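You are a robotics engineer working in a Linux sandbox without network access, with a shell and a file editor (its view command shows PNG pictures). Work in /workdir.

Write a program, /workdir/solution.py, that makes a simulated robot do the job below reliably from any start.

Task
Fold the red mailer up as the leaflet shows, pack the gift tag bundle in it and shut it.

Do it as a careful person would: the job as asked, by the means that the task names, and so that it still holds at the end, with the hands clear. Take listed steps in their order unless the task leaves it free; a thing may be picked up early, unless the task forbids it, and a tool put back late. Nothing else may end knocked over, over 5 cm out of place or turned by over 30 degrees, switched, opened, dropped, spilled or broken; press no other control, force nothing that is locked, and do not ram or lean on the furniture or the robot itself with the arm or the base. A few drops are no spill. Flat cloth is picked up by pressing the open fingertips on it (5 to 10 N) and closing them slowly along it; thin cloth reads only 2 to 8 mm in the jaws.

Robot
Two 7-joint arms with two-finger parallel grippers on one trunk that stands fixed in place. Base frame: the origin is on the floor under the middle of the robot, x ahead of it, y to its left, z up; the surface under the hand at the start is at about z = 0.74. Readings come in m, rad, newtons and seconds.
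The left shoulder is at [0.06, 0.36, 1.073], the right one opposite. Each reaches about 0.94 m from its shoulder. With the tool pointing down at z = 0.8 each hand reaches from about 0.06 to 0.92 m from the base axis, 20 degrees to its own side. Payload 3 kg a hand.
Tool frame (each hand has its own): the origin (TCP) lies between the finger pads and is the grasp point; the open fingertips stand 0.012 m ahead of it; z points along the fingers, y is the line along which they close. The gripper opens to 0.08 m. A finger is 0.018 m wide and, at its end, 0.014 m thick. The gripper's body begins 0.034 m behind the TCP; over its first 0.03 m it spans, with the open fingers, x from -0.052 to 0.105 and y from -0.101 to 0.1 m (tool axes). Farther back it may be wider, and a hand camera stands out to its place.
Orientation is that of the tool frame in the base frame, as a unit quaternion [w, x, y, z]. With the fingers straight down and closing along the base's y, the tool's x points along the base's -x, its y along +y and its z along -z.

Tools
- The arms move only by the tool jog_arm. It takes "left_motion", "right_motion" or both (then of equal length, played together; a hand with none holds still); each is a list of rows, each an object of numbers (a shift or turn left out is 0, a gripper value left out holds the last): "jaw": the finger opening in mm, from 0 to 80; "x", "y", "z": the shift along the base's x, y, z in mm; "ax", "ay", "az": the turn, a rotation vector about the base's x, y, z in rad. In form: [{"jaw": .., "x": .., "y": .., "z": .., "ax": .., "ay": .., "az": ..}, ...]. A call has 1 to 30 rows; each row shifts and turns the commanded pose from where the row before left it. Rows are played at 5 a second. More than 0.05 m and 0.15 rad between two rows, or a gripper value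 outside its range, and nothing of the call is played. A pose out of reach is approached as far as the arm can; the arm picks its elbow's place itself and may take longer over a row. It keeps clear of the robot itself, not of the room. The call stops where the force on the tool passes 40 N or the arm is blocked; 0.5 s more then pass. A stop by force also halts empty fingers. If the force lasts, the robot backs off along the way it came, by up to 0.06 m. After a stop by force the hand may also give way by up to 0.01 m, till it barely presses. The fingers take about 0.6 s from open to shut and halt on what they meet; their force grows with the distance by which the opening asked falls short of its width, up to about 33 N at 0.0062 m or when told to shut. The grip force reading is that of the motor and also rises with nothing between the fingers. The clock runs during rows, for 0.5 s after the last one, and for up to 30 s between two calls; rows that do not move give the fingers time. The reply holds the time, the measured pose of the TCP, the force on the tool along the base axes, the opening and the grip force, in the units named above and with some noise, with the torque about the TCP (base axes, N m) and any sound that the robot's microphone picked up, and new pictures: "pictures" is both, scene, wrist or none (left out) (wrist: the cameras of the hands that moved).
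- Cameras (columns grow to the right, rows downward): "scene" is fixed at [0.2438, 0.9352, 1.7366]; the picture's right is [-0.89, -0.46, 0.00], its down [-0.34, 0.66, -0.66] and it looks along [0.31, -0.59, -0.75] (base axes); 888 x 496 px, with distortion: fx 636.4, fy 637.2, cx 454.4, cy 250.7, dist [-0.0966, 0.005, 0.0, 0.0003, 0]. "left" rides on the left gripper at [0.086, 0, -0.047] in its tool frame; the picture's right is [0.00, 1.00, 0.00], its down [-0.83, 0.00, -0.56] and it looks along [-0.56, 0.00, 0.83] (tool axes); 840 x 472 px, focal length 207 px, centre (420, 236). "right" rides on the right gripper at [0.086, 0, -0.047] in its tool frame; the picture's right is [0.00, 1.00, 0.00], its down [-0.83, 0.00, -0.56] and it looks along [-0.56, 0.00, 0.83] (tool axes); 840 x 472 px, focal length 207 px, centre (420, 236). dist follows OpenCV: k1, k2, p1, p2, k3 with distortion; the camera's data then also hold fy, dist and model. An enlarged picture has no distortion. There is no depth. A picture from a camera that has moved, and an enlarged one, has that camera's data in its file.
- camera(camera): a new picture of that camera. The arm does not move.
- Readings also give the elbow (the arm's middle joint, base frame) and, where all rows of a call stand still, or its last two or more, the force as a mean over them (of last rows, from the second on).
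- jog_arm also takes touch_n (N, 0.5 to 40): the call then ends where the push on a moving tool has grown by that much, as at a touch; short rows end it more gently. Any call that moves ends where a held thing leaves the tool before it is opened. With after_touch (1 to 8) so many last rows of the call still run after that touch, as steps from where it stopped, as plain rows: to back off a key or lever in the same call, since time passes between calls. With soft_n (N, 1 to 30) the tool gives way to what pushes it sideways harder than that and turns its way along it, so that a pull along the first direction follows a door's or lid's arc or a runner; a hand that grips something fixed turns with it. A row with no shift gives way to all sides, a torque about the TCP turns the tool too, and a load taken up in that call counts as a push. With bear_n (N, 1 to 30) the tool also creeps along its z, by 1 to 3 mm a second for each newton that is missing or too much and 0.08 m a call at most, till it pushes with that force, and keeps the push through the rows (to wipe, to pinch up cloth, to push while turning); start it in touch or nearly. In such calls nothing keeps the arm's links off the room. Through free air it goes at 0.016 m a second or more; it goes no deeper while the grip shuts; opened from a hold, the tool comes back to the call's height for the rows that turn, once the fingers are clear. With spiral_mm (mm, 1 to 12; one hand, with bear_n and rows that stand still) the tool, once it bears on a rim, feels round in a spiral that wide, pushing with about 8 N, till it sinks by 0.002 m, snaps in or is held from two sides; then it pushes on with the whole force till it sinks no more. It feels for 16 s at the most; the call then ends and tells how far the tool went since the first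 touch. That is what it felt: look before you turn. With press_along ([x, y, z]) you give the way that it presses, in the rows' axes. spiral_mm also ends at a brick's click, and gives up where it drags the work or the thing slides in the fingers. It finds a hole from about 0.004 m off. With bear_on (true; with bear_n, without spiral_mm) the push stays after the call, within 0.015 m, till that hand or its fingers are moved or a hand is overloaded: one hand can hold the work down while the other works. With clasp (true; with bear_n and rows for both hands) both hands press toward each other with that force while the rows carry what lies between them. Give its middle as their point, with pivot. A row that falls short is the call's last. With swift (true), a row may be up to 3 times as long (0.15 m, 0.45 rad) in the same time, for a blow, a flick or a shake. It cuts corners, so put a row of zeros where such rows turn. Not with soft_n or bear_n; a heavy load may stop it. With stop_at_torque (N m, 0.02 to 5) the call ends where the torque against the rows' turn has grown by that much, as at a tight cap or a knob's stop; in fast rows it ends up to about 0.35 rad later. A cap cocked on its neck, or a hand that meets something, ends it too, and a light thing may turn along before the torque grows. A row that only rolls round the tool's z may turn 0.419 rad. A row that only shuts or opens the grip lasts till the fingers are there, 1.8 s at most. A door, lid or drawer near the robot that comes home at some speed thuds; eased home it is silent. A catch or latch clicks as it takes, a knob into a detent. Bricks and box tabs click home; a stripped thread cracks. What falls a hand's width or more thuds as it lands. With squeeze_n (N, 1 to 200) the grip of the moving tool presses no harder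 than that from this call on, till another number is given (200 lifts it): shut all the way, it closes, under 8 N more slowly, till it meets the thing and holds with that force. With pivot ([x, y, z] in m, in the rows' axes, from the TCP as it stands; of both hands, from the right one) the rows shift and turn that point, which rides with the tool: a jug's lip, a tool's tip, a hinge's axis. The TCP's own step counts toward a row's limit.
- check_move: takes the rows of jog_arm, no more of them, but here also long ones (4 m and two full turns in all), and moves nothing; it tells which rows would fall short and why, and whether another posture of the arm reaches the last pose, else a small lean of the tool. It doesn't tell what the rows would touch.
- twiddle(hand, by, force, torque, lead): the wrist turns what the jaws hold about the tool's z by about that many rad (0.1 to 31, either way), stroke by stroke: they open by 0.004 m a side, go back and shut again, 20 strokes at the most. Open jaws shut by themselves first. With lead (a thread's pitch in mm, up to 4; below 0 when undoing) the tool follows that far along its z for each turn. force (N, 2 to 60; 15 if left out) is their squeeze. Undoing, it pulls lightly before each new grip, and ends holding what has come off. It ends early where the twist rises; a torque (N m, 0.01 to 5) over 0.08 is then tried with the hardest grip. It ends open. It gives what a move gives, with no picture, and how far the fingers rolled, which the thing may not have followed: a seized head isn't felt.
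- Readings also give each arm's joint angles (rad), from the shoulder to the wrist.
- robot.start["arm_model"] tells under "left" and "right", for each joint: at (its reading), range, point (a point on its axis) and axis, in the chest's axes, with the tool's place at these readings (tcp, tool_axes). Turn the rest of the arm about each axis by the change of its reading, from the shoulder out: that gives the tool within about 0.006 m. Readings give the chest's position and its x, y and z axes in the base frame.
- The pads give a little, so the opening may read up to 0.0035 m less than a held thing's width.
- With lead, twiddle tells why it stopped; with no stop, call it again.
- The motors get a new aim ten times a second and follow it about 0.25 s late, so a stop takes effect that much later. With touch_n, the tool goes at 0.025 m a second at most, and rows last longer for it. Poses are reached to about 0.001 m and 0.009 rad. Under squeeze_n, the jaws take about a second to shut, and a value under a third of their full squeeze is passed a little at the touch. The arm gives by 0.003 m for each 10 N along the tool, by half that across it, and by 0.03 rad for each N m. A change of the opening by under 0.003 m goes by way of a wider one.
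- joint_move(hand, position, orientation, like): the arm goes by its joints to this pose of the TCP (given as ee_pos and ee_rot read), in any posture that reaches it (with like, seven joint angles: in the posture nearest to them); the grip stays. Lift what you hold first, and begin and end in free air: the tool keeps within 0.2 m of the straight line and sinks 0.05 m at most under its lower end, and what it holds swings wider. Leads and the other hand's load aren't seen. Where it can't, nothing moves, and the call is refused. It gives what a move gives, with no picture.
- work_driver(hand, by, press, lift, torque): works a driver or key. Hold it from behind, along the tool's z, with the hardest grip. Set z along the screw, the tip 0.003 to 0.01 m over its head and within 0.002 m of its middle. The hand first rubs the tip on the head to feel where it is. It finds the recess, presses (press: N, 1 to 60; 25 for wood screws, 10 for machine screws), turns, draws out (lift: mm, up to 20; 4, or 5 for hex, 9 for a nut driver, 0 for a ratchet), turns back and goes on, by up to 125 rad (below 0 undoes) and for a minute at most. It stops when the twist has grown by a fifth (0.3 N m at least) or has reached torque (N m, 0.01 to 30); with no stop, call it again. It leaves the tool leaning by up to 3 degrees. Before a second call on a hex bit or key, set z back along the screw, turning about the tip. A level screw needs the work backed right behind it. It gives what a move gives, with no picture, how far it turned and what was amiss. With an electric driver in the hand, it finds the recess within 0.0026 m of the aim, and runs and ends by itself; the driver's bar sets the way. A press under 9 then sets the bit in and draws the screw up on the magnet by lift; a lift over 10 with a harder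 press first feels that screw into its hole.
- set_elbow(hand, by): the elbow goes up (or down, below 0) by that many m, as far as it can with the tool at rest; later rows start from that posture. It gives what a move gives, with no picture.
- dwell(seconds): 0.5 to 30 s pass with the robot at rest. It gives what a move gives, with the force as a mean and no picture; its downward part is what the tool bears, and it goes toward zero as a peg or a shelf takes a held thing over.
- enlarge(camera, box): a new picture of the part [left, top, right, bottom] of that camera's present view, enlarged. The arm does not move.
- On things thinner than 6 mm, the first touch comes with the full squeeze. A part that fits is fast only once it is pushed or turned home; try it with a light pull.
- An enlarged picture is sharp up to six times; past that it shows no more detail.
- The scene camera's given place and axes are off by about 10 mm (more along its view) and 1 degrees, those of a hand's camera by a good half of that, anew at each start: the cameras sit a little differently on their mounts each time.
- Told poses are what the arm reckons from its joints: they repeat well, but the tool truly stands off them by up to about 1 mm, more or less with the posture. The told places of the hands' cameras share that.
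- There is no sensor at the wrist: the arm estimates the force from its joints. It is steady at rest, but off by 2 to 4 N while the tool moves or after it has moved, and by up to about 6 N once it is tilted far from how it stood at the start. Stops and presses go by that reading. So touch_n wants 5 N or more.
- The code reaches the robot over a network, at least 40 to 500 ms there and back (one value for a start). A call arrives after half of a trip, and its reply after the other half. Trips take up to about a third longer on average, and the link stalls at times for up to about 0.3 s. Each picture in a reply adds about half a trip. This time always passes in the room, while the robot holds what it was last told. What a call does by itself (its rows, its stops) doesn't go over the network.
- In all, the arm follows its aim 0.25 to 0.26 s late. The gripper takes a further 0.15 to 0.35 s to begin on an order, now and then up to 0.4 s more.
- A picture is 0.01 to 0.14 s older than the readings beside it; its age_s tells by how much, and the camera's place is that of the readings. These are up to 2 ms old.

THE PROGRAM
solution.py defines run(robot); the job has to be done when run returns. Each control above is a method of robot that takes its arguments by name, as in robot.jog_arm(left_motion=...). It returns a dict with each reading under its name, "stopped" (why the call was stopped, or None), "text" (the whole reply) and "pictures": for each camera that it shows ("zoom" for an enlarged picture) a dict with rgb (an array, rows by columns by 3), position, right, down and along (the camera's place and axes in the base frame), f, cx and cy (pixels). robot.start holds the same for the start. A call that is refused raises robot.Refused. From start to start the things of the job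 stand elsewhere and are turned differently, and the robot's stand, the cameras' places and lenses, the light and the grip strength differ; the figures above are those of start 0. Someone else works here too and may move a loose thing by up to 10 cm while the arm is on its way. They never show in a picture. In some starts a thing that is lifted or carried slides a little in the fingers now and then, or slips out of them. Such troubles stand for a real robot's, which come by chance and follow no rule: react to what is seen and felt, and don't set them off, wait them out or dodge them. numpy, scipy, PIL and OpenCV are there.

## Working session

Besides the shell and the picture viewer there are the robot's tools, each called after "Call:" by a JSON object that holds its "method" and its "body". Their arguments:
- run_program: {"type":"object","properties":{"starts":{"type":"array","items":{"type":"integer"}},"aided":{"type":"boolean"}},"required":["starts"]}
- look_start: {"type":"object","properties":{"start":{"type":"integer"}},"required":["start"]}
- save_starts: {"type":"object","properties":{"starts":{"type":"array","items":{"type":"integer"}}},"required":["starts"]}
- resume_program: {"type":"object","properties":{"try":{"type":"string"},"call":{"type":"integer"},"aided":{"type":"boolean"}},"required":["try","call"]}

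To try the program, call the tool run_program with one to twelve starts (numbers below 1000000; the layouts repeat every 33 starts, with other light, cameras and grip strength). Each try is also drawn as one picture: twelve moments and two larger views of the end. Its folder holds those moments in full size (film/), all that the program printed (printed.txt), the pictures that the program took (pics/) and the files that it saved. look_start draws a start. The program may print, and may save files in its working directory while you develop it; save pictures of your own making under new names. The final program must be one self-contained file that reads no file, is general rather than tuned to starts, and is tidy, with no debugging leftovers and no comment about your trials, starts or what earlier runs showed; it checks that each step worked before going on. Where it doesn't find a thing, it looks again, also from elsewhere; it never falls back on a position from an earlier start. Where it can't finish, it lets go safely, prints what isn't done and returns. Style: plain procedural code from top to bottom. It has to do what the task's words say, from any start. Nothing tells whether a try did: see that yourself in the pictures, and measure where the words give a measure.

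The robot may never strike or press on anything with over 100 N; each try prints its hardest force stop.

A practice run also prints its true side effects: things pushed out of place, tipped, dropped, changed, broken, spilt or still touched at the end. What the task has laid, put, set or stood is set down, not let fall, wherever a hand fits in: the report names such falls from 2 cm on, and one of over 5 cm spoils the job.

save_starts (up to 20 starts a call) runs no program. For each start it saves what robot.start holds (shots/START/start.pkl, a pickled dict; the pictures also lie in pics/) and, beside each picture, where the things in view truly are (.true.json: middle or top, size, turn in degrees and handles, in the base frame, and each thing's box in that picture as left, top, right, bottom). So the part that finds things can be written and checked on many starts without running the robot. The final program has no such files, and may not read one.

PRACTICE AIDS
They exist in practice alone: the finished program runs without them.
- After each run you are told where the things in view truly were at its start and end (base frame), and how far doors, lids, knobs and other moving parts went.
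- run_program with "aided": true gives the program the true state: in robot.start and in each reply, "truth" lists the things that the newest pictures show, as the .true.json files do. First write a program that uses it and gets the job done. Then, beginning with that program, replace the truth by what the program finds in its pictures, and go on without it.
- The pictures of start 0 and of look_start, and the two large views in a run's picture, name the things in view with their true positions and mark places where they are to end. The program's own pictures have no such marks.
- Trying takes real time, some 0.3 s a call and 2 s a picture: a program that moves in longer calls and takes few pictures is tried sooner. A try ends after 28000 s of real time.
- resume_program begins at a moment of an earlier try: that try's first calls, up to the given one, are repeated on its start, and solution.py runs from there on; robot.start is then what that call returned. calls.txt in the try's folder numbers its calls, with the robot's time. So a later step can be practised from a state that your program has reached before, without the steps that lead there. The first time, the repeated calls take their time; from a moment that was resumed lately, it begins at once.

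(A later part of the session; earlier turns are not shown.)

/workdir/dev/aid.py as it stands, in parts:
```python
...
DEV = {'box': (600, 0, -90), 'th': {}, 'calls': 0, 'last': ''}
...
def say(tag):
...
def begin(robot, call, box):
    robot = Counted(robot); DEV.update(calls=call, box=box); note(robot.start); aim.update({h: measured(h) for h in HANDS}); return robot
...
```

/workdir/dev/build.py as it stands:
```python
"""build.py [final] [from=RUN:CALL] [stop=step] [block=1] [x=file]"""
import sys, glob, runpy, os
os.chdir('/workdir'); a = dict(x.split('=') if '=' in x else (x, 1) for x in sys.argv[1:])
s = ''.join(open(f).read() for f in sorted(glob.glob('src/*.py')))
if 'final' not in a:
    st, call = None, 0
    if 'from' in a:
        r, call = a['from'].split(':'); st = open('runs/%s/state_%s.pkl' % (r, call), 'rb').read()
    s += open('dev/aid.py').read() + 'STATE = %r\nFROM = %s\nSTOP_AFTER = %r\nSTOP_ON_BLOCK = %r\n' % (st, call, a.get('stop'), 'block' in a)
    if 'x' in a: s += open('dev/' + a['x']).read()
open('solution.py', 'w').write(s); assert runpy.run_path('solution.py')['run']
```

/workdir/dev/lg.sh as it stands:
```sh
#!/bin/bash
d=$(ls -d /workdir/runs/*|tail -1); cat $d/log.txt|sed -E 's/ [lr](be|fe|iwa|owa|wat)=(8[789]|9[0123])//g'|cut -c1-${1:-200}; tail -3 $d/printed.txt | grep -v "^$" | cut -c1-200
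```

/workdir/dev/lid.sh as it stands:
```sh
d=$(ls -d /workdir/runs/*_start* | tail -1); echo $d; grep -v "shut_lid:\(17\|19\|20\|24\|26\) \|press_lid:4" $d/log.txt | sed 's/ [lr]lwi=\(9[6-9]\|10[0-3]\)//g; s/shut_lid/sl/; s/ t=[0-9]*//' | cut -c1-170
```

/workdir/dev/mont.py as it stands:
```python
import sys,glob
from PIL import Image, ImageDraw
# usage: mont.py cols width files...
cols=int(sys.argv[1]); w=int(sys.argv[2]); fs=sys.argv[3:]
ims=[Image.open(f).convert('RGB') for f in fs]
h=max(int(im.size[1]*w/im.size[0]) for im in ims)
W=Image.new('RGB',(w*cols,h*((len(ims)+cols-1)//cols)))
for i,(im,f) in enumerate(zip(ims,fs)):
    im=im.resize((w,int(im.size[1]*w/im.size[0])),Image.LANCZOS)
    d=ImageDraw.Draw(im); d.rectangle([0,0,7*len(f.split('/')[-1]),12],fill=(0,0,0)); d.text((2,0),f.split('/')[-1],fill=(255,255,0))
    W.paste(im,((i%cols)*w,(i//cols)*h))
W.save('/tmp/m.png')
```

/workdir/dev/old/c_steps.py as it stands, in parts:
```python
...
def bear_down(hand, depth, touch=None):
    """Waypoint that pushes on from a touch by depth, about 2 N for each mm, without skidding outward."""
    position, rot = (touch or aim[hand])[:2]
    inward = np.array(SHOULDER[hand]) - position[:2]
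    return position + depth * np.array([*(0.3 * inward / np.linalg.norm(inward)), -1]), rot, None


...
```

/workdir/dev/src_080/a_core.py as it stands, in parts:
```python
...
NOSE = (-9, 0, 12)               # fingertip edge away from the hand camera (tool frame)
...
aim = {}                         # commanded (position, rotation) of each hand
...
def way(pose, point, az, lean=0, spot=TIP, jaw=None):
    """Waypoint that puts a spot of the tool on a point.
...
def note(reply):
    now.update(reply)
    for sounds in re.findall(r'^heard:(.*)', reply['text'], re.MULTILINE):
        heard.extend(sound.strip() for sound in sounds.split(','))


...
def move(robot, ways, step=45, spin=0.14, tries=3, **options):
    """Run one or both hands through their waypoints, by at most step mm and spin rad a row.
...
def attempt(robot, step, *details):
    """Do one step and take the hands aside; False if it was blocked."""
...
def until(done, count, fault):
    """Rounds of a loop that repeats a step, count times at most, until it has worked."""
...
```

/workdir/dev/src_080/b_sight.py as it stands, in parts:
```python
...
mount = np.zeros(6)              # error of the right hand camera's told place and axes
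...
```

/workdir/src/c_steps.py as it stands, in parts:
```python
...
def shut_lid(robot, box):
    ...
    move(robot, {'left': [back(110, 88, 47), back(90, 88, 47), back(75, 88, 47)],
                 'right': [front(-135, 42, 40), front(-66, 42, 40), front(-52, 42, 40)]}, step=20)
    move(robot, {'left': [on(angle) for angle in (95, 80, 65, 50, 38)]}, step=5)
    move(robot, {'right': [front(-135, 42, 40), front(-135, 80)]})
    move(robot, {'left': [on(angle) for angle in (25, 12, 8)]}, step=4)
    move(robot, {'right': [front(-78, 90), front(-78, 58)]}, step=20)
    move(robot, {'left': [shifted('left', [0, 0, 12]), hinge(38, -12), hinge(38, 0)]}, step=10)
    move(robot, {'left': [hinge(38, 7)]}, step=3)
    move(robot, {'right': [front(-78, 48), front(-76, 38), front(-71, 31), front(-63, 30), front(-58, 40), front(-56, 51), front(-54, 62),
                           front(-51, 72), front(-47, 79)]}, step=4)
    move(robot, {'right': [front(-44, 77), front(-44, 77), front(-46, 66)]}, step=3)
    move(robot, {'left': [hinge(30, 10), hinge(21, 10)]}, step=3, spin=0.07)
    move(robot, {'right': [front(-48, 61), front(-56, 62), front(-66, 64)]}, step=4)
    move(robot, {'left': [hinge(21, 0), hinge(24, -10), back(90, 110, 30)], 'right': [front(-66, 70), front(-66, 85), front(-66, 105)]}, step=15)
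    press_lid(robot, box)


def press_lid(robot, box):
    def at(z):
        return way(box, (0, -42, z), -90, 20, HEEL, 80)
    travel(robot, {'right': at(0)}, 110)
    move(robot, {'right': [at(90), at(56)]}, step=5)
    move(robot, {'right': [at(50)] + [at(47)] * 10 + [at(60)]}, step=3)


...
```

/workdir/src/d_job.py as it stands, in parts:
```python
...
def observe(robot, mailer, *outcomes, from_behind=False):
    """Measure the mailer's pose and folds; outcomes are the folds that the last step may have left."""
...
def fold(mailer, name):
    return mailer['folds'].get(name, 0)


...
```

```bash
cd /workdir && bash dev/lid.sh; sed -i 's/^OFF = .*/OFF = (0, -6, 0)/' dev/x13.py; python dev/build.py x=x13.py
```

```text
/workdir/runs/083_start148
* first #280 [655.1 16.8 -0.4] sh0.95 err[2.9 -2.8 0.4] back=85 lid=-1 | bwa=84 fwa=90 lowa=89 lwat=88 rbe=89 riwa=90 rwat=90
  sl:14 #284 L[0.5 84.2 80.7] f[1 -1 -2] R[-0.2 -57.4 35.4] f[1 -1 -0] | bwa=84 fwa=90 liwa=91 lowa=89 lwat=88 rbe=89 riwa=90 rwat=90 [3 4 1] y0 t0
  sl:16 #285 L[1.4 33.9 70.2] f[1 0 1] R[-0.3 -57.5 35.5] f[1 -2 -0] | bwa=92 fwa=90 l=50 liwa=91 lowa=90 lwat=88 rbe=90 riwa=90 rwat=90 [3 3 1] y0 t0
  sl:18 #287 L[1.6 27.4 56.5] f[-0 2 9] R[0.2 -140.9 75.2] f[1 -1 1] | bwa=92 fwa=90 l=88 liwa=91 lowa=90 lwat=88 rbe=90 riwa=90 rwat=90 [3 1 1] y0 t0
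  sl:21 #290 L[1.4 47.2 56.5] f[1 -4 13] R[-0.1 -84.0 53.3] f[1 -0 1] | bwa=92 fwa=90 l=88 liwa=91 lowa=90 lwat=88 rbe=90 riwa=90 rwat=89 tf=7 [3 1 1] y0 t0
  sl:22 #291 L[1.4 48.6 56.5] f[1 -0 13] R[-0.2 -54.2 73.2] f[2 -5 1] | bwa=92 fwa=92 l=59 liwa=91 lowa=90 lwat=88 rbe=90 riwa=90 rwat=89 tf=99 [3 2 1] y0 t0
  sl:25 #293 L[1.5 48.4 54.5] f[1 2 20] R[-0.7 -52.0 61.3] f[1 -4 1] | bwa=92 fwa=92 l=68 liwa=91 lowa=90 lwat=88 rbe=90 riwa=90 rwat=89 tf=109 [3 2 1] y0 t0
  sl:27 #295 L[0.7 100.1 106.0] f[-0 -2 -1] R[-0.0 -71.6 100.0] f[1 -1 -1] | bwa=92 fwa=92 l=69 liwa=91 lowa=90 lwat=88 rbe=90 riwa=90 rwat=89 tf=104 [3 2 1] y0 t0
  press_lid:5 #298 L[1.0 99.9 105.7] f[0 -1 -0] R[-0.5 -31.1 62.3] f[1 -1 -1] | bwa=91 fwa=89 l=91 liwa=91 lowa=90 lwat=88 rbe=90 riwa=90 rwat=89 tf=88 [3 2 1] y-1 t0
* seen #306 [655.0 20.8 -1.2] sh1.00 err[3.1 -1.7 0.2] back=91 lid=89 flap=89 | fwa=89 l=91 liwa=91 lowa=90 lwat=88 rwat=89 tf=88
```

Call:
{"method": "resume_program", "body": {"try": "080_start148", "call": 280, "aided": true}}

```text
start 148: the program ran to its end; ended at 705 s after 26 calls; force stops 0; side effects: none; picture: runs/084_start148/film.png
truly, at the start (base frame, m): red mailer middle [0.598, 0.052, 0.741], turned -79.0 degrees; gift tag bundle middle [0.737, -0.147, 0.751], turned 112.0 degrees; red mailer inside top [0.602, 0.052, 0.742], turned -79.0 degrees; red mailer left front ear middle [0.502, 0.142, 0.741], turned to -0.0 degrees (shut 90.0, open 0.0); red mailer left inner wall middle [0.567, 0.214, 0.741], turned to 0.0 degrees (shut 90.0, open 0.0); red mailer left wall top middle [0.572, 0.187, 0.741], turned to 0.0 degrees (shut 90.0, open 0.0); red mailer left outer wall middle [0.577, 0.161, 0.741], turned to -0.0 degrees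 (shut 90.0, open 0.0); red mailer front wall middle [0.521, 0.037, 0.741], turned to -0.0 degrees (shut 90.0, open 0.0); red mailer left back ear middle [0.653, 0.171, 0.741], turned to 0.0 degrees (shut 90.0, open 0.0); red mailer right inner wall middle [0.63, -0.11, 0.741], turned to 0.0 degrees (shut 90.0, open 0.0); red mailer right wall top middle [0.624, -0.084, 0.741], turned to 0.0 degrees (shut 90.0, open 0.0); red mailer right front ear middle [0.543, -0.068, 0.741], turned to -0.0 degrees (shut 90.0, open 0.0); red mailer right outer wall middle [0.619, -0.057, 0.741], turned to -0.0 degrees (shut 90.0, open 0.0); red mailer back wall middle [0.675, 0.067, 0.741], turned to -0.0 degrees (shut 90.0, open 0.0); red mailer left lid wing middle [0.735, 0.176, 0.741], turned to 0.0 degrees (shut 90.0, open 0.0); red mailer right back ear middle [0.694, -0.038, 0.741], turned to 0.0 degrees (shut 90.0, open 0.0)
truly, at the end (base frame, m): red mailer middle [0.658, 0.009, 0.741], turned -1.0 degrees; red mailer inside top [0.658, 0.013, 0.742], turned -1.0 degrees; reindeer hind leg middle [0.702, -0.54, 0.754], turned -90.0 degrees; lamp post middle [0.617, 0.805, 0.778], turned -90.0 degrees; brush tree middle [0.712, 0.785, 0.78], turned -90.0 degrees; reindeer foreleg middle [0.702, -0.597, 0.754], turned -90.0 degrees; red mailer front wall middle [0.658, -0.044, 0.766], turned to 89.4 degrees (shut 90.0, open 0.0); red mailer tuck flap middle [0.658, -0.042, 0.765], turned to 88.2 degrees (shut 90.0, open 0.0); brush tree middle [0.797, 0.775, 0.78], turned -90.0 degrees; ribbed rest middle [0.702, -0.625, 0.746], turned 0.0 degrees; red mailer lid middle [0.658, 0.01, 0.789], turned to 91.3 degrees (shut 90.0, open 0.0); red mailer left wall top middle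 [0.575, 0.01, 0.791], turned to 87.8 degrees (shut 90.0, open 0.0); reindeer hind leg middle [0.702, -0.654, 0.754], turned -90.0 degrees; red mailer right wall top middle [0.742, 0.008, 0.791], turned to 89.3 degrees (shut 90.0, open 0.0); red mailer left inner wall middle [0.578, 0.01, 0.767], turned to 91.4 degrees (shut 90.0, open 0.0); red mailer left outer wall middle [0.572, 0.01, 0.766], turned to 89.5 degrees (shut 90.0, open 0.0)
truly, parts that move: red mailer left front ear turns from 90 (shut) to 0 (open) degrees: -0 at the start, -0 to -0 on the way, -0 at the end; red mailer left inner wall turns from 90 (shut) to 0 (open) degrees: 0 at the start, 0 to 91.4 on the way, 91.4 at the end; red mailer left wall top turns from 90 (shut) to 0 (open) degrees: 0 at the start, 0 to 87.9 on the way, 87.8 at the end; red mailer left outer wall turns from 90 (shut) to 0 (open) degrees: -0 at the start, -0 to 89.5 on the way, 89.5 at the end; red mailer front wall turns from 90 (shut) to 0 (open) degrees: -0 at the start, -0 to 91.5 on the way, 89.4 at the end; red mailer left back ear turns from 90 (shut) to 0 (open) degrees: 0 at the start, 0 to 0 on the way, 0 at the end; red mailer right inner wall turns from 90 (shut) to 0 (open) degrees: 0 at the start, 0 to 90.1 on the way, 89.9 at the end; red mailer right wall top turns from 90 (shut) to 0 (open) degrees: 0 at the start, 0 to 89.5 on the way, 89.3 at the end
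```

```bash
cd /workdir && bash dev/lid.sh
```

```text
/workdir/runs/084_start148
* first #280 [655.1 16.8 -0.4] sh0.95 err[2.9 -2.8 0.4] back=85 lid=-1 | bwa=84 fwa=90 lowa=89 lwat=88 rbe=89 riwa=90 rwat=90
  sl:14 #284 L[0.9 74.0 81.6] f[1 -1 -2] R[0.4 -66.5 35.3] f[1 -1 -0] | bwa=84 fwa=90 liwa=91 lowa=89 lwat=88 rbe=89 riwa=90 rwat=90 [3 -3 1] y0 t0
  sl:16 #285 L[1.7 25.4 70.3] f[2 1 1] R[0.2 -66.8 35.7] f[1 -2 -0] | bwa=92 fwa=90 l=49 liwa=91 lowa=90 lwat=88 rbe=90 riwa=90 rwat=90 [3 -6 1] y0 t0
  sl:18 #287 L[1.7 18.6 56.4] f[-0 1 9] R[0.1 -150.1 75.2] f[1 -2 1] | bwa=92 fwa=90 l=88 liwa=91 lowa=90 lwat=88 rbe=90 riwa=90 rwat=90 [3 -8 1] y0 t0
  sl:21 #290 L[1.0 37.4 56.5] f[-0 -2 14] R[0.1 -93.0 53.0] f[1 -1 2] | bwa=92 fwa=90 l=88 liwa=91 lowa=90 lwat=88 rbe=90 riwa=90 rwat=89 tf=7 [3 -8 1] y0 t0
  sl:22 #291 L[1.0 39.0 56.6] f[0 -0 13] R[0.1 -63.2 74.6] f[2 -4 0] | bwa=92 fwa=92 l=59 liwa=91 lowa=90 lwat=88 rbe=90 riwa=90 rwat=89 tf=99 [3 -8 2] y0 t1
  sl:25 #293 L[1.2 38.4 54.5] f[-1 3 18] R[-0.0 -61.1 61.1] f[0 -3 1] | bwa=92 fwa=92 l=68 liwa=91 lowa=90 lwat=88 rbe=90 riwa=90 rwat=89 tf=112 [3 -8 1] y-1 t0
  sl:27 #295 L[0.7 90.7 105.4] f[-0 -1 -2] R[0.3 -81.1 99.7] f[1 -2 -1] | bwa=92 fwa=92 l=68 liwa=91 lowa=90 lwat=88 rbe=90 riwa=90 rwat=89 tf=104 [3 -8 1] y-1 t0
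  press_lid:5 #298 L[0.9 90.4 105.7] f[1 -1 -1] R[-0.5 -38.9 63.0] f[1 -2 -1] | bwa=91 fwa=89 l=91 liwa=91 lowa=90 lwat=88 rbe=90 riwa=90 rwat=89 tf=88 [3 -8 1] y-1 t0
* seen #306 [655.3 10.8 -1.3] sh0.99 err[2.8 -1.7 0.3] back=92 lid=89 flap=75 | fwa=89 l=91 liwa=91 lowa=90 lwat=88 rwat=89 tf=88
```

```bash
cd /workdir && cat > dev/x15.py <<'E'
def run(robot):
    edge, mount[:] = 492.8, [6.442, -8.081, -5.03, 0.219, -0.091, 0.73]
    robot = begin(robot, CALL, POSE); DEV['edge'] = edge
    fixed = {'front': 90, ('wing', 1): 97, ('wing', -1): 97}
    for side in (1, -1): fixed.update(dict.fromkeys([(n, side) for n in ('outer', 'ridge', 'inner', 'front ear', 'back ear')], 90))
    mailer = dict(pose=POSE, folds={'back': 92, 'lid': 53, 'flap': 54, **fixed}, fixed=fixed)
    observe(robot, mailer, from_behind=True)
    note(robot.camera(camera='scene'))
    for _ in until(lambda: fold(mailer, 'lid') > 85 and fold(mailer, 'flap') > 65, 3, 'the lid is not shut'):
        attempt(robot, shut_lid, mailer['pose'])
        observe(robot, mailer, *({'back': 90, 'lid': lid, 'flap': flap} for lid, flap in ((90, 90), (85, 40), (72, 95), (50, 60), (25, 25))), from_behind=True)
CALL, POSE = 304, (655.9, 58.8, -2)
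E
python dev/build.py x=x15.py
```

```text
(no output)
```

Call:
{"method": "resume_program", "body": {"try": "080_start148", "call": 304, "aided": true}}

```text
start 148: the program ran to its end; ended at 770 s after 31 calls; force stops 0; side effects: none; picture: runs/085_start148/film.png
truly, at the start (base frame, m): red mailer middle [0.598, 0.052, 0.741], turned -79.0 degrees; gift tag bundle middle [0.737, -0.147, 0.751], turned 112.0 degrees; red mailer inside top [0.602, 0.052, 0.742], turned -79.0 degrees; red mailer left front ear middle [0.502, 0.142, 0.741], turned to -0.0 degrees (shut 90.0, open 0.0); red mailer left inner wall middle [0.567, 0.214, 0.741], turned to 0.0 degrees (shut 90.0, open 0.0); red mailer left wall top middle [0.572, 0.187, 0.741], turned to 0.0 degrees (shut 90.0, open 0.0); red mailer left outer wall middle [0.577, 0.161, 0.741], turned to -0.0 degrees (shut 90.0, open 0.0); red mailer front wall middle [0.521, 0.037, 0.741], turned to -0.0 degrees (shut 90.0, open 0.0); red mailer left back ear middle [0.653, 0.171, 0.741], turned to 0.0 degrees (shut 90.0, open 0.0); red mailer right inner wall middle [0.63, -0.11, 0.741], turned to 0.0 degrees (shut 90.0, open 0.0); red mailer right wall top middle [0.624, -0.084, 0.741], turned to 0.0 degrees (shut 90.0, open 0.0); red mailer right front ear middle [0.543, -0.068, 0.741], turned to -0.0 degrees (shut 90.0, open 0.0); red mailer right outer wall middle [0.619, -0.057, 0.741], turned to -0.0 degrees (shut 90.0, open 0.0); red mailer back wall middle [0.675, 0.067, 0.741], turned to -0.0 degrees (shut 90.0, open 0.0); red mailer left lid wing middle [0.735, 0.176, 0.741], turned to 0.0 degrees (shut 90.0, open 0.0); red mailer right back ear middle [0.694, -0.038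, 0.741], turned to 0.0 degrees (shut 90.0, open 0.0)
truly, at the end (base frame, m): red mailer middle [0.658, 0.058, 0.741], turned -2.0 degrees; red mailer inside top [0.658, 0.062, 0.742], turned -2.0 degrees; reindeer hind leg middle [0.702, -0.54, 0.754], turned -90.0 degrees; lamp post middle [0.617, 0.805, 0.778], turned -90.0 degrees; brush tree middle [0.712, 0.785, 0.78], turned -90.0 degrees; reindeer foreleg middle [0.702, -0.597, 0.754], turned -90.0 degrees; brush tree middle [0.797, 0.775, 0.78], turned -90.0 degrees; ribbed rest middle [0.702, -0.625, 0.746], turned 0.0 degrees; red mailer front wall middle [0.656, 0.004, 0.766], turned to 89.2 degrees (shut 90.0, open 0.0); reindeer hind leg middle [0.702, -0.654, 0.754], turned -90.0 degrees; red mailer tuck flap middle [0.656, 0.006, 0.765], turned to 88.5 degrees (shut 90.0, open 0.0); little snowman middle [0.597, 0.895, 0.77], turned -90.0 degrees; red mailer lid middle [0.658, 0.058, 0.789], turned to 91.0 degrees (shut 90.0, open 0.0); red mailer left wall top middle [0.574, 0.061, 0.791], turned to 87.7 degrees (shut 90.0, open 0.0); red mailer right wall top middle [0.742, 0.055, 0.791], turned to 89.2 degrees (shut 90.0, open 0.0); reindeer foreleg middle [0.702, -0.711, 0.754], turned -90.0 degrees
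truly, parts that move: red mailer left front ear turns from 90 (shut) to 0 (open) degrees: -0 at the start, -0 to -0 on the way, -0 at the end; red mailer left inner wall turns from 90 (shut) to 0 (open) degrees: 0 at the start, 0 to 91.4 on the way, 91.4 at the end; red mailer left wall top turns from 90 (shut) to 0 (open) degrees: 0 at the start, 0 to 87.8 on the way, 87.7 at the end; red mailer left outer wall turns from 90 (shut) to 0 (open) degrees: -0 at the start, -0 to 89.5 on the way, 89.5 at the end; red mailer front wall turns from 90 (shut) to 0 (open) degrees: -0 at the start, -0 to 91.6 on the way, 89.2 at the end; red mailer left back ear turns from 90 (shut) to 0 (open) degrees: 0 at the start, 0 to 89.5 on the way, 89.5 at the end; red mailer right inner wall turns from 90 (shut) to 0 (open) degrees: 0 at the start, 0 to 90 on the way, 90 at the end; red mailer right wall top turns from 90 (shut) to 0 (open) degrees: 0 at the start, 0 to 89.4 on the way, 89.2 at the end
```

```bash
cd /workdir && bash dev/lid.sh | sed 's/ [lr]\(iwa\|owa\|wat\|be\|fe\)=\(8[789]\|9[012]\)//g'; sed -i 's/^CALL, POSE = .*/CALL, POSE = 337, (686, 136, -21)/' dev/x15.py; python dev/build.py x=x15.py
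```

```text
/workdir/runs/085_start148
* seen #309 [655.8 58.8 -2.1] sh0.96 err[2.2 -1.7 1.1] back=92 lid=54 flap=54 | fwa=92 l=54 tf=54
  sl:14 #312 L[0.3 81.5 81.1] f[1 -2 -2] R[-0.0 -59.5 35.6] f[-0 -3 -1] | bwa=92 fwa=92 l=54 tf=53 [3 0 1] y0 t0
  sl:16 #313 L[-0.0 31.5 69.4] f[0 -1 -2] R[0.0 -59.6 35.7] f[1 -2 -1] | bwa=92 fwa=92 l=54 tf=53 [3 0 1] y0 t0
  sl:18 #315 L[0.4 25.9 56.7] f[-0 1 8] R[-0.3 -143.5 76.0] f[1 -1 0] | bwa=92 fwa=92 l=87 tf=51 [3 0 1] y0 t0
  sl:21 #318 L[-0.1 44.9 56.6] f[0 -1 14] R[-0.4 -86.3 53.5] f[0 -1 1] | bwa=92 fwa=92 l=72 tf=54 [3 -1 1] y0 t0
  sl:22 #319 L[0.0 46.0 56.2] f[2 1 12] R[-0.6 -54.9 74.6] f[2 -5 0] | bwa=92 fwa=92 l=62 tf=101 [3 -1 2] y0 t1
  sl:25 #321 L[-0.1 45.2 54.3] f[-0 2 18] R[-0.3 -54.6 61.0] f[2 -3 1] | bwa=92 fwa=92 l=68 tf=111 [2 -1 1] y0 t0
  sl:27 #323 L[0.5 97.8 105.7] f[-0 -1 -0] R[-0.0 -73.8 100.1] f[0 -2 -1] | bwa=92 fwa=92 l=68 tf=105 [2 -2 1] y0 t0
  press_lid:5 #326 L[0.6 97.7 105.5] f[-1 -1 0] R[-0.5 -33.3 62.4] f[2 0 -2] | bwa=91 fwa=89 l=91 tf=88 [2 -1 1] y0 
* seen #335 [655.7 59.1 -2.9] sh0.99 err[2.4 -1.0 0.9] back=92 lid=88 flap=76 | fwa=89 l=91 tf=88
```

Call:
{"method": "resume_program", "body": {"try": "080_start148", "call": 337, "aided": true}}

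```text
start 148: the program crashed; ended at 997 s after 81 calls; force stops 2, the hardest at 40 N; side effects: none; picture: runs/086_start148/film.png
truly, at the start (base frame, m): red mailer middle [0.598, 0.052, 0.741], turned -79.0 degrees; gift tag bundle middle [0.737, -0.147, 0.751], turned 112.0 degrees; red mailer inside top [0.602, 0.052, 0.742], turned -79.0 degrees; red mailer left front ear middle [0.502, 0.142, 0.741], turned to -0.0 degrees (shut 90.0, open 0.0); red mailer left inner wall middle [0.567, 0.214, 0.741], turned to 0.0 degrees (shut 90.0, open 0.0); red mailer left wall top middle [0.572, 0.187, 0.741], turned to 0.0 degrees (shut 90.0, open 0.0); red mailer left outer wall middle [0.577, 0.161, 0.741], turned to -0.0 degrees (shut 90.0, open 0.0); red mailer front wall middle [0.521, 0.037, 0.741], turned to -0.0 degrees (shut 90.0, open 0.0); red mailer left back ear middle [0.653, 0.171, 0.741], turned to 0.0 degrees (shut 90.0, open 0.0); red mailer right inner wall middle [0.63, -0.11, 0.741], turned to 0.0 degrees (shut 90.0, open 0.0); red mailer right wall top middle [0.624, -0.084, 0.741], turned to 0.0 degrees (shut 90.0, open 0.0); red mailer right front ear middle [0.543, -0.068, 0.741], turned to -0.0 degrees (shut 90.0, open 0.0); red mailer right outer wall middle [0.619, -0.057, 0.741], turned to -0.0 degrees (shut 90.0, open 0.0); red mailer back wall middle [0.675, 0.067, 0.741], turned to -0.0 degrees (shut 90.0, open 0.0); red mailer left lid wing middle [0.735, 0.176, 0.741], turned to 0.0 degrees (shut 90.0, open 0.0); red mailer right back ear middle [0.694, -0.038, 0.741], turned to 0.0 degrees (shut 90.0, open 0.0)
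truly, at the end (base frame, m): red mailer inside top [0.715, 0.216, 0.742], turned -23.0 degrees; reindeer hind leg middle [0.702, -0.54, 0.754], turned -90.0 degrees; red mailer left wall top middle [0.637, 0.246, 0.791], turned to 87.6 degrees (shut 90.0, open 0.0); red mailer left outer wall middle [0.635, 0.247, 0.766], turned to 89.4 degrees (shut 90.0, open 0.0); red mailer left inner wall middle [0.639, 0.245, 0.767], turned to 91.6 degrees (shut 90.0, open 0.0); lamp post middle [0.617, 0.805, 0.778], turned -90.0 degrees; brush tree middle [0.712, 0.785, 0.78], turned -90.0 degrees; reindeer foreleg middle [0.702, -0.597, 0.754], turned -90.0 degrees; red mailer back wall middle [0.736, 0.263, 0.766], turned to 86.2 degrees (shut 90.0, open 0.0); red mailer lid middle [0.716, 0.217, 0.8], turned to 84.2 degrees (shut 90.0, open 0.0); brush tree middle [0.797, 0.775, 0.78], turned -90.0 degrees; ribbed rest middle [0.702, -0.625, 0.746], turned 0.0 degrees; reindeer hind leg middle [0.702, -0.654, 0.754], turned -90.0 degrees; red mailer tuck flap middle [0.695, 0.168, 0.786], turned to 93.6 degrees (shut 90.0, open 0.0); red mailer front wall middle [0.693, 0.164, 0.766], turned to 91.3 degrees (shut 90.0, open 0.0); red mailer right wall top middle [0.791, 0.18, 0.791], turned to 89.1 degrees (shut 90.0, open 0.0)
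truly, parts that move: red mailer left front ear turns from 90 (shut) to 0 (open) degrees: -0 at the start, -0 to -0 on the way, -0 at the end; red mailer left inner wall turns from 90 (shut) to 0 (open) degrees: 0 at the start, 0 to 91.6 on the way, 91.6 at the end; red mailer left wall top turns from 90 (shut) to 0 (open) degrees: 0 at the start, 0 to 87.8 on the way, 87.6 at the end; red mailer left outer wall turns from 90 (shut) to 0 (open) degrees: -0 at the start, -0 to 89.5 on the way, 89.4 at the end; red mailer front wall turns from 90 (shut) to 0 (open) degrees: -0 at the start, -0 to 91.6 on the way, 91.3 at the end; red mailer left back ear turns from 90 (shut) to 0 (open) degrees: 0 at the start, 0 to 0 on the way, 0 at the end; red mailer right inner wall turns from 90 (shut) to 0 (open) degrees: 0 at the start, 0 to 90 on the way, 90 at the end; red mailer right wall top turns from 90 (shut) to 0 (open) degrees: 0 at the start, 0 to 89.2 on the way, 89.1 at the end
Traceback (most recent call last):
  File "solution.py", line 1121, in run
    for _ in until(lambda: fold(mailer, 'lid') > 85 and fold(mailer, 'flap') > 65, 3, 'the lid is not shut'):
             ~~~~~^^^^^^^^^^^^^^^^^^^^^^^^^^^^^^^^^^^^^^^^^^^^^^^^^^^^^^^^^^^^^^^^^^^^^^^^^^^^^^^^^^^^^^^^^^
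  File "solution.py", line 1092, in until
    for _ in _until(*a):
             ~~~~~~^^^^
  File "solution.py", line 206, in until
    raise Unfinished(fault)
<run_path>.Unfinished: the lid is not shut
```

```bash
cd /workdir && bash dev/lid.sh | sed 's/ [lr]\(iwa\|owa\|wat\|be\|fe\)=\(8[789]\|9[012]\)//g'
```

```text
/workdir/runs/086_start148
* seen #342 [684.7 136.9 -22.1] sh0.86 err[1.5 -0.4 1.1] back=91 lid=55 flap=47 | bwa=92 l=55 tf=47
  sl:14 #345 L[0.9 80.6 82.7] f[1 0 -1] R[0.8 -58.3 34.4] f[1 -1 -0] | bwa=92 fwa=92 l=55 tf=49 [0 8 1] y1 t0
  sl:16 #346 L[0.7 32.3 70.1] f[2 1 -1] R[0.8 -58.2 34.3] f[1 -0 0] | bwa=92 fwa=92 l=57 tf=49 [0 8 1] y1 t0
  sl:18 #348 L[0.7 25.8 57.0] f[1 2 6] R[1.2 -142.6 73.9] f[2 -2 -0] | bwa=92 fwa=92 l=87 tf=48 [1 5 1] y0 t0
  sl:21 #351 L[0.9 43.9 57.6] f[2 -0 13] R[0.8 -85.2 52.0] f[2 1 0] | bwa=92 fwa=92 l=87 tf=52 [0 3 1] y0 t0
  sl:22 #352 L[0.8 44.3 57.6] f[3 0 12] R[1.5 -54.4 73.6] f[2 -2 -2] | bwa=92 fwa=92 l=87 tf=53 [0 3 1] y0 t0
  sl:25 #354 L[0.7 43.3 55.5] f[4 -1 16] R[1.4 -53.7 59.8] f[2 -0 0] | bwa=92 fwa=92 l=87 tf=53 [0 3 1] y0 t0
  sl:27 #356 L[0.4 97.7 106.2] f[1 0 -2] R[1.9 -74.1 98.2] f[2 -2 -1] | bwa=92 fwa=92 l=55 tf=53 [0 3 1] y0 t0
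  press_lid:5 #359 L[0.5 97.8 106.2] f[2 1 -1] R[-0.3 -33.8 63.7] f[2 -0 -1] | bwa=92 fwa=92 l=72 tf=55 [-1 42 1] y0 t0
* seen #367 [698.0 176.7 -23.2] sh0.88 err[1.2 -0.3 1.2] back=91 lid=55 flap=54 | bwa=92 l=55 tf=54
  sl:14 #369 L[-1.5 82.1 81.3] f[1 0 -1] R[-1.8 -57.4 35.8] f[1 -2 0] | bwa=92 fwa=92 l=55 tf=53 [1 3 1] y0 t0
  sl:16 #370 L[-1.0 32.9 69.0] f[0 1 -1] R[-1.6 -57.4 35.6] f[1 -1 1] | bwa=92 fwa=92 l=55 tf=53 [1 3 1] y0 t0
  sl:18 #372 L[-0.3 26.7 56.9] f[0 2 6] R[-1.5 -141.2 75.0] f[1 -1 -0] | bwa=92 fwa=92 l=87 tf=52 [1 2 1] y-1 t0
  sl:21 #375 L[-0.7 46.0 57.1] f[2 1 14] R[-1.9 -84.2 53.4] f[1 -2 1] | bwa=92 fwa=92 l=73 tf=54 [1 1 1] y0 t0
  sl:22 #376 L[-0.8 48.2 56.7] f[3 4 13] R[-0.3 -54.2 75.8] f[1 -7 1] | bwa=92 fwa=92 l=68 tf=94 [1 1 3] y0 t2
  sl:25 #378 L[-0.9 49.7 54.6] f[3 7 16] R[0.1 -55.1 63.8] f[-0 -12 5] | bwa=87 fwa=92 l=77 tf=87 [0 2 1] y0 t0
  sl:27 #380 L[-1.0 98.5 105.4] f[1 -0 -0] R[-0.7 -71.9 99.8] f[2 -2 -0] | bwa=90 fwa=92 l=55 tf=54 [1 1 1] y0 t0
  press_lid:5 #383 L[-1.0 98.8 105.5] f[2 0 -0] R[-0.2 -34.0 62.5] f[3 -1 0] | bwa=90 fwa=92 l=72 tf=58 [1 42 1] y0 t0
* seen #393 [715.2 214.6 -23.8] sh0.85 err[0.2 1.6 0.8] back=89 lid=56 flap=57 | bwa=90 fwa=92 l=55 tf=54
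  sl:14 #395 L[-0.7 81.3 81.3] f[1 -0 -2] R[0.4 -58.1 36.0] f[1 -2 -0] | bwa=90 fwa=92 l=55 tf=54 [1 3 1] y-0 t0
  sl:16 #396 L[-0.1 32.4 69.7] f[1 -0 -1] R[0.5 -58.4 35.7] f[1 -1 0] | bwa=90 fwa=92 l=55 tf=54 [1 3 1] y-0 t0
  sl:18 #398 L[-0.1 25.9 57.0] f[-2 1 8] R[0.6 -142.2 75.2] f[1 -2 1] | bwa=90 fwa=92 l=88 tf=51 [2 1 1] y1 t0
  sl:21 #401 L[-0.2 45.3 57.7] f[4 -1 15] R[0.9 -85.5 52.7] f[2 -2 2] | bwa=90 fwa=92 l=74 tf=55 [1 -0 1] y1 t0
  sl:22 #402 L[-0.6 46.2 57.9] f[3 0 16] R[1.0 -55.1 74.3] f[1 -3 -1] | bwa=90 fwa=92 l=53 tf=103 [0 -1 1] y1 t0
  sl:25 #404 L[-0.8 45.6 55.5] f[5 2 16] R[1.1 -54.2 60.3] f[1 -3 -1] | bwa=90 fwa=92 l=68 tf=108 [-0 0 2] y1 t1
  sl:27 #406 L[-1.4 98.2 106.2] f[2 -0 -1] R[1.6 -73.8 99.7] f[3 -1 -1] | bwa=90 fwa=92 l=71 tf=103 [-1 -1 1] y1 t0
  press_lid:5 #409 L[-0.9 97.6 106.4] f[2 -0 -1] R[0.2 -31.4 70.8] f[0 2 11] | bwa=86 fwa=91 l=84 tf=93 [0 -1 2] y1 t2
* seen #418 [713.1 213.6 -23.7] sh0.78 err[1.1 -0.2 0.7] back=87 lid=84 flap=93 | bwa=86 fwa=91 l=84 tf=94
```

```bash
cd /workdir && cat > dev/x14.py <<'E'
def run(robot):
    robot = begin(robot, CALL, (655.1, 16.8, -0.5))
    note(robot.camera(camera='scene')); say('scene')
    note(robot.camera(camera='right')); say('right')
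    note(robot.camera(camera='left')); say('left')
CALL = 290
E
python dev/build.py x=x14.py
```

```text
(no output)
```

Call:
{"method": "resume_program", "body": {"try": "080_start148", "call": 290, "aided": true}}

```text
start 148: the program ran to its end; ended at 673 s after 3 calls; force stops 0; side effects: tag mailer back is still touched; tag mailer lid is still touched; tag mailer flap is still touched; picture: runs/087_start148/film.png
truly, at the start (base frame, m): red mailer middle [0.598, 0.052, 0.741], turned -79.0 degrees; gift tag bundle middle [0.737, -0.147, 0.751], turned 112.0 degrees; red mailer inside top [0.602, 0.052, 0.742], turned -79.0 degrees; red mailer left front ear middle [0.502, 0.142, 0.741], turned to -0.0 degrees (shut 90.0, open 0.0); red mailer left inner wall middle [0.567, 0.214, 0.741], turned to 0.0 degrees (shut 90.0, open 0.0); red mailer left wall top middle [0.572, 0.187, 0.741], turned to 0.0 degrees (shut 90.0, open 0.0); red mailer left outer wall middle [0.577, 0.161, 0.741], turned to -0.0 degrees (shut 90.0, open 0.0); red mailer front wall middle [0.521, 0.037, 0.741], turned to -0.0 degrees (shut 90.0, open 0.0); red mailer left back ear middle [0.653, 0.171, 0.741], turned to 0.0 degrees (shut 90.0, open 0.0); red mailer right inner wall middle [0.63, -0.11, 0.741], turned to 0.0 degrees (shut 90.0, open 0.0); red mailer right wall top middle [0.624, -0.084, 0.741], turned to 0.0 degrees (shut 90.0, open 0.0); red mailer right front ear middle [0.543, -0.068, 0.741], turned to -0.0 degrees (shut 90.0, open 0.0); red mailer right outer wall middle [0.619, -0.057, 0.741], turned to -0.0 degrees (shut 90.0, open 0.0); red mailer back wall middle [0.675, 0.067, 0.741], turned to -0.0 degrees (shut 90.0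, open 0.0); red mailer left lid wing middle [0.735, 0.176, 0.741], turned to 0.0 degrees (shut 90.0, open 0.0); red mailer right back ear middle [0.694, -0.038, 0.741], turned to 0.0 degrees (shut 90.0, open 0.0)
truly, at the end (base frame, m): red mailer middle [0.659, 0.013, 0.741], turned -1.0 degrees; gift tag bundle middle [0.658, 0.017, 0.753], turned -91.0 degrees; red mailer tuck flap middle [0.658, -0.036, 0.81], turned to 98.7 degrees (shut 90.0, open 0.0); red mailer back wall middle [0.66, 0.066, 0.766], turned to 91.5 degrees (shut 90.0, open 0.0); red mailer lid middle [0.659, 0.017, 0.811], turned to 66.3 degrees (shut 90.0, open 0.0); red mailer front wall middle [0.658, -0.039, 0.766], turned to 91.5 degrees (shut 90.0, open 0.0); red mailer left back ear middle [0.576, 0.045, 0.764], turned to 89.5 degrees (shut 90.0, open 0.0); red mailer left wall top middle [0.575, 0.015, 0.791], turned to 87.8 degrees (shut 90.0, open 0.0); red mailer right back ear middle [0.743, 0.042, 0.764], turned to 89.5 degrees (shut 90.0, open 0.0); red mailer left inner wall middle [0.578, 0.015, 0.767], turned to 91.3 degrees (shut 90.0, open 0.0); red mailer left outer wall middle [0.573, 0.015, 0.766], turned to 89.5 degrees (shut 90.0, open 0.0); red mailer right wall top middle [0.743, 0.012, 0.791], turned to 89.3 degrees (shut 90.0, open 0.0); red mailer right inner wall middle [0.74, 0.012, 0.767], turned to 90.0 degrees (shut 90.0, open 0.0); red mailer right outer wall middle [0.745, 0.012, 0.766], turned to 89.5 degrees (shut 90.0, open 0.0); leaflet middle [1.053, 0.007, 0.871], turned -84.0 degrees
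truly, parts that move: red mailer left front ear turns from 90 (shut) to 0 (open) degrees: -0 at the start, -0 to -0 on the way, -0 at the end; red mailer left inner wall turns from 90 (shut) to 0 (open) degrees: 0 at the start, 0 to 91.3 on the way, 91.3 at the end; red mailer left wall top turns from 90 (shut) to 0 (open) degrees: 0 at the start, 0 to 87.8 on the way, 87.8 at the end; red mailer left outer wall turns from 90 (shut) to 0 (open) degrees: -0 at the start, -0 to 89.5 on the way, 89.5 at the end; red mailer front wall turns from 90 (shut) to 0 (open) degrees: -0 at the start, -0 to 91.5 on the way, 91.5 at the end; red mailer left back ear turns from 90 (shut) to 0 (open) degrees: 0 at the start, 0 to 89.5 on the way, 89.5 at the end; red mailer right inner wall turns from 90 (shut) to 0 (open) degrees: 0 at the start, 0 to 90 on the way, 90 at the end; red mailer right wall top turns from 90 (shut) to 0 (open) degrees: 0 at the start, 0 to 89.4 on the way, 89.3 at the end
```

```bash
cd /workdir && bash dev/lg.sh; d=$(ls -d runs/* | tail -1); python dev/mont.py 2 840 $d/pics/*_right.png $d/pics/*_left.png
```

```text
scene #291 t=672 L[-0.1 47.3 52.9] f[-0 5 5] R[0.2 -59.1 74.1] f[-1 -9 1] | bwa=92 fwa=92 l=66 tf=99 [4 -4 1] y-0 t0
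right #292 t=672 L[-0.1 47.3 52.9] f[-0 5 5] R[0.2 -59.1 74.1] f[-1 -9 1] | bwa=92 fwa=92 l=66 tf=99 [4 -4 1] y-0 t0
left #293 t=672 L[-0.1 47.3 52.9] f[-0 5 5] R[0.2 -59.1 74.1] f[-1 -9 1] | bwa=92 fwa=92 l=66 tf=99 [4 -4 1] y-0 t0
```

View /tmp/m.png

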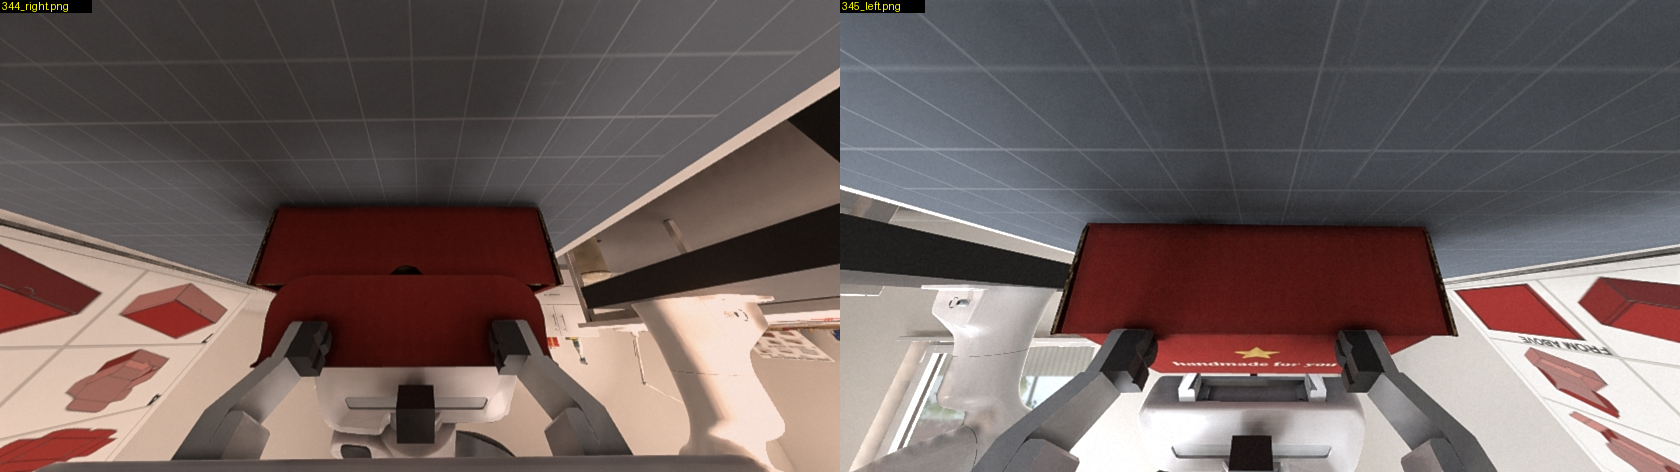

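```bash
cd /workdir && python - <<'E'
p='src/c_steps.py'; s=open(p).read()
old="""                           front(-51, 72), front(-47, 79)]}, step=4)
    move(robot, {'right': [front(-44, 77), front(-44, 77), front(-46, 66)]}, step=3)
"""
new="""                           front(-51, 72), front(-48, 80), front(-44, 88)]}, step=4)
    move(robot, {'right': [front(-42, 86), front(-42, 86), front(-44, 77), front(-46, 66)]}, step=3)
"""
assert old in s
open(p,'w').write(s.replace(old,new))
E
cat > dev/x16.py <<'E'
import inspect
def run(robot):
    box = (655.0, 16.5, -0.6); robot = begin(robot, 289, box)
    def front(v, z, lean=30): return way(box, (0, v, z), -90, lean, NOSE, 80)
    def back(v, z, lean, spot=NOSE): return way(box, (0, v, z), 90, lean, spot, 80)
    def hinge(lean, depth): return bear_down('left', depth, back(49, 52, lean, (6, 0, 12)))
    aim['left'] = hinge(38, 7)[:2]; aim['right'] = front(-78, 58)[:2]
    note(robot.camera(camera='scene'))
BODY
E
python - <<'E'
s=open('/workdir/src/c_steps.py').read()
a=s.index("    move(robot, {'right': [front(-78, 48)"); b=s.index("    press_lid(robot, box)\n")+len("    press_lid(robot, box)\n")
t=open('/workdir/dev/x16.py').read().replace('BODY\n', s[a:b]); open('/workdir/dev/x16.py','w').write(t)
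E
python dev/build.py x=x16.py
```

```text
(no output)
```

Call:
{"method": "resume_program", "body": {"try": "080_start148", "call": 289, "aided": true}}

```text
start 148: the program ran to its end; ended at 690 s after 9 calls; force stops 0; side effects: none; picture: runs/088_start148/film.png
truly, at the start (base frame, m): red mailer middle [0.598, 0.052, 0.741], turned -79.0 degrees; gift tag bundle middle [0.737, -0.147, 0.751], turned 112.0 degrees; red mailer inside top [0.602, 0.052, 0.742], turned -79.0 degrees; red mailer left front ear middle [0.502, 0.142, 0.741], turned to -0.0 degrees (shut 90.0, open 0.0); red mailer left inner wall middle [0.567, 0.214, 0.741], turned to 0.0 degrees (shut 90.0, open 0.0); red mailer left wall top middle [0.572, 0.187, 0.741], turned to 0.0 degrees (shut 90.0, open 0.0); red mailer left outer wall middle [0.577, 0.161, 0.741], turned to -0.0 degrees (shut 90.0, open 0.0); red mailer front wall middle [0.521, 0.037, 0.741], turned to -0.0 degrees (shut 90.0, open 0.0); red mailer left back ear middle [0.653, 0.171, 0.741], turned to 0.0 degrees (shut 90.0, open 0.0); red mailer right inner wall middle [0.63, -0.11, 0.741], turned to 0.0 degrees (shut 90.0, open 0.0); red mailer right wall top middle [0.624, -0.084, 0.741], turned to 0.0 degrees (shut 90.0, open 0.0); red mailer right front ear middle [0.543, -0.068, 0.741], turned to -0.0 degrees (shut 90.0, open 0.0); red mailer right outer wall middle [0.619, -0.057, 0.741], turned to -0.0 degrees (shut 90.0, open 0.0); red mailer back wall middle [0.675, 0.067, 0.741], turned to -0.0 degrees (shut 90.0, open 0.0); red mailer left lid wing middle [0.735, 0.176, 0.741], turned to 0.0 degrees (shut 90.0, open 0.0); red mailer right back ear middle [0.694, -0.038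, 0.741], turned to 0.0 degrees (shut 90.0, open 0.0)
truly, at the end (base frame, m): red mailer middle [0.658, 0.01, 0.741], turned -1.0 degrees; red mailer lid middle [0.658, 0.01, 0.789], turned to 91.6 degrees (shut 90.0, open 0.0); red mailer tuck flap middle [0.657, -0.042, 0.765], turned to 87.8 degrees (shut 90.0, open 0.0); red mailer front wall middle [0.657, -0.044, 0.766], turned to 89.8 degrees (shut 90.0, open 0.0); red mailer left wall top middle [0.574, 0.012, 0.791], turned to 87.8 degrees (shut 90.0, open 0.0); red mailer right wall top middle [0.742, 0.008, 0.791], turned to 89.2 degrees (shut 90.0, open 0.0); red mailer left inner wall middle [0.577, 0.012, 0.767], turned to 91.4 degrees (shut 90.0, open 0.0); red mailer back wall middle [0.659, 0.063, 0.766], turned to 90.6 degrees (shut 90.0, open 0.0); red mailer left outer wall middle [0.572, 0.012, 0.766], turned to 89.5 degrees (shut 90.0, open 0.0); red mailer right inner wall middle [0.739, 0.008, 0.767], turned to 89.9 degrees (shut 90.0, open 0.0); red mailer right outer wall middle [0.744, 0.008, 0.766], turned to 89.5 degrees (shut 90.0, open 0.0); red mailer left back ear middle [0.575, 0.042, 0.764], turned to 89.5 degrees (shut 90.0, open 0.0); red mailer right back ear middle [0.742, 0.038, 0.764], turned to 89.5 degrees (shut 90.0, open 0.0); leaflet middle [1.053, 0.007, 0.871], turned -84.0 degrees
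truly, parts that move: red mailer left front ear turns from 90 (shut) to 0 (open) degrees: -0 at the start, -0 to -0 on the way, -0 at the end; red mailer left inner wall turns from 90 (shut) to 0 (open) degrees: 0 at the start, 0 to 91.4 on the way, 91.4 at the end; red mailer left wall top turns from 90 (shut) to 0 (open) degrees: 0 at the start, 0 to 87.8 on the way, 87.8 at the end; red mailer left outer wall turns from 90 (shut) to 0 (open) degrees: -0 at the start, -0 to 89.5 on the way, 89.5 at the end; red mailer front wall turns from 90 (shut) to 0 (open) degrees: -0 at the start, -0 to 91.5 on the way, 89.8 at the end; red mailer left back ear turns from 90 (shut) to 0 (open) degrees: 0 at the start, 0 to 89.5 on the way, 89.5 at the end; red mailer right inner wall turns from 90 (shut) to 0 (open) degrees: 0 at the start, 0 to 90 on the way, 89.9 at the end; red mailer right wall top turns from 90 (shut) to 0 (open) degrees: 0 at the start, 0 to 89.4 on the way, 89.2 at the end
```

```bash
cd /workdir && bash dev/lg.sh 170; sed -i 's/^OFF = .*/OFF = (0, 0, 0)/' dev/x13.py; python dev/build.py x=x13.py
```

```text
  run:7 #291 t=673 L[-0.1 47.4 53.0] f[0 4 6] R[-0.1 -54.0 83.4] f[1 -5 0] | bwa=92 fwa=92 l=57 tf=104 [4 -3 1] y-0 t0
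  run:9 #292 t=676 L[-0.1 47.2 53.1] f[0 5 7] R[-0.0 -55.6 61.3] f[1 -6 2] | bwa=92 fwa=92 l=69 tf=115 [4 -3 1] y-0 t0
  run:10 #293 t=678 L[-0.1 47.4 52.8] f[-0 6 13] R[0.1 -54.8 61.0] f[1 -6 -1] | bwa=92 fwa=92 l=66 tf=115 [4 -3 1] y-0 t0
  run:11 #294 t=680 L[-0.0 47.2 52.7] f[0 5 13] R[-0.6 -72.6 59.6] f[1 -0 -0] | bwa=92 fwa=92 l=69 tf=104 [4 -3 1] y-0 t0
  run:12 #295 t=682 L[-0.4 96.7 105.7] f[1 -1 -1] R[0.3 -73.1 99.8] f[1 -2 -2] | bwa=92 fwa=92 l=69 tf=104 [3 -6 1] y-0 t0
  press_lid:4 #297 t=686 L[-0.3 96.8 105.8] f[1 -1 -1] R[-0.1 -33.5 58.5] f[1 -1 4] | bwa=91 fwa=90 l=87 tf=92 [3 -6 1] y-0 t0
  press_lid:5 #298 t=690 L[-0.3 96.8 105.8] f[1 -1 -1] R[-0.0 -32.8 62.7] f[1 -1 -1] | bwa=91 fwa=90 l=92 tf=88 [3 -6 1] y-0 t0
```

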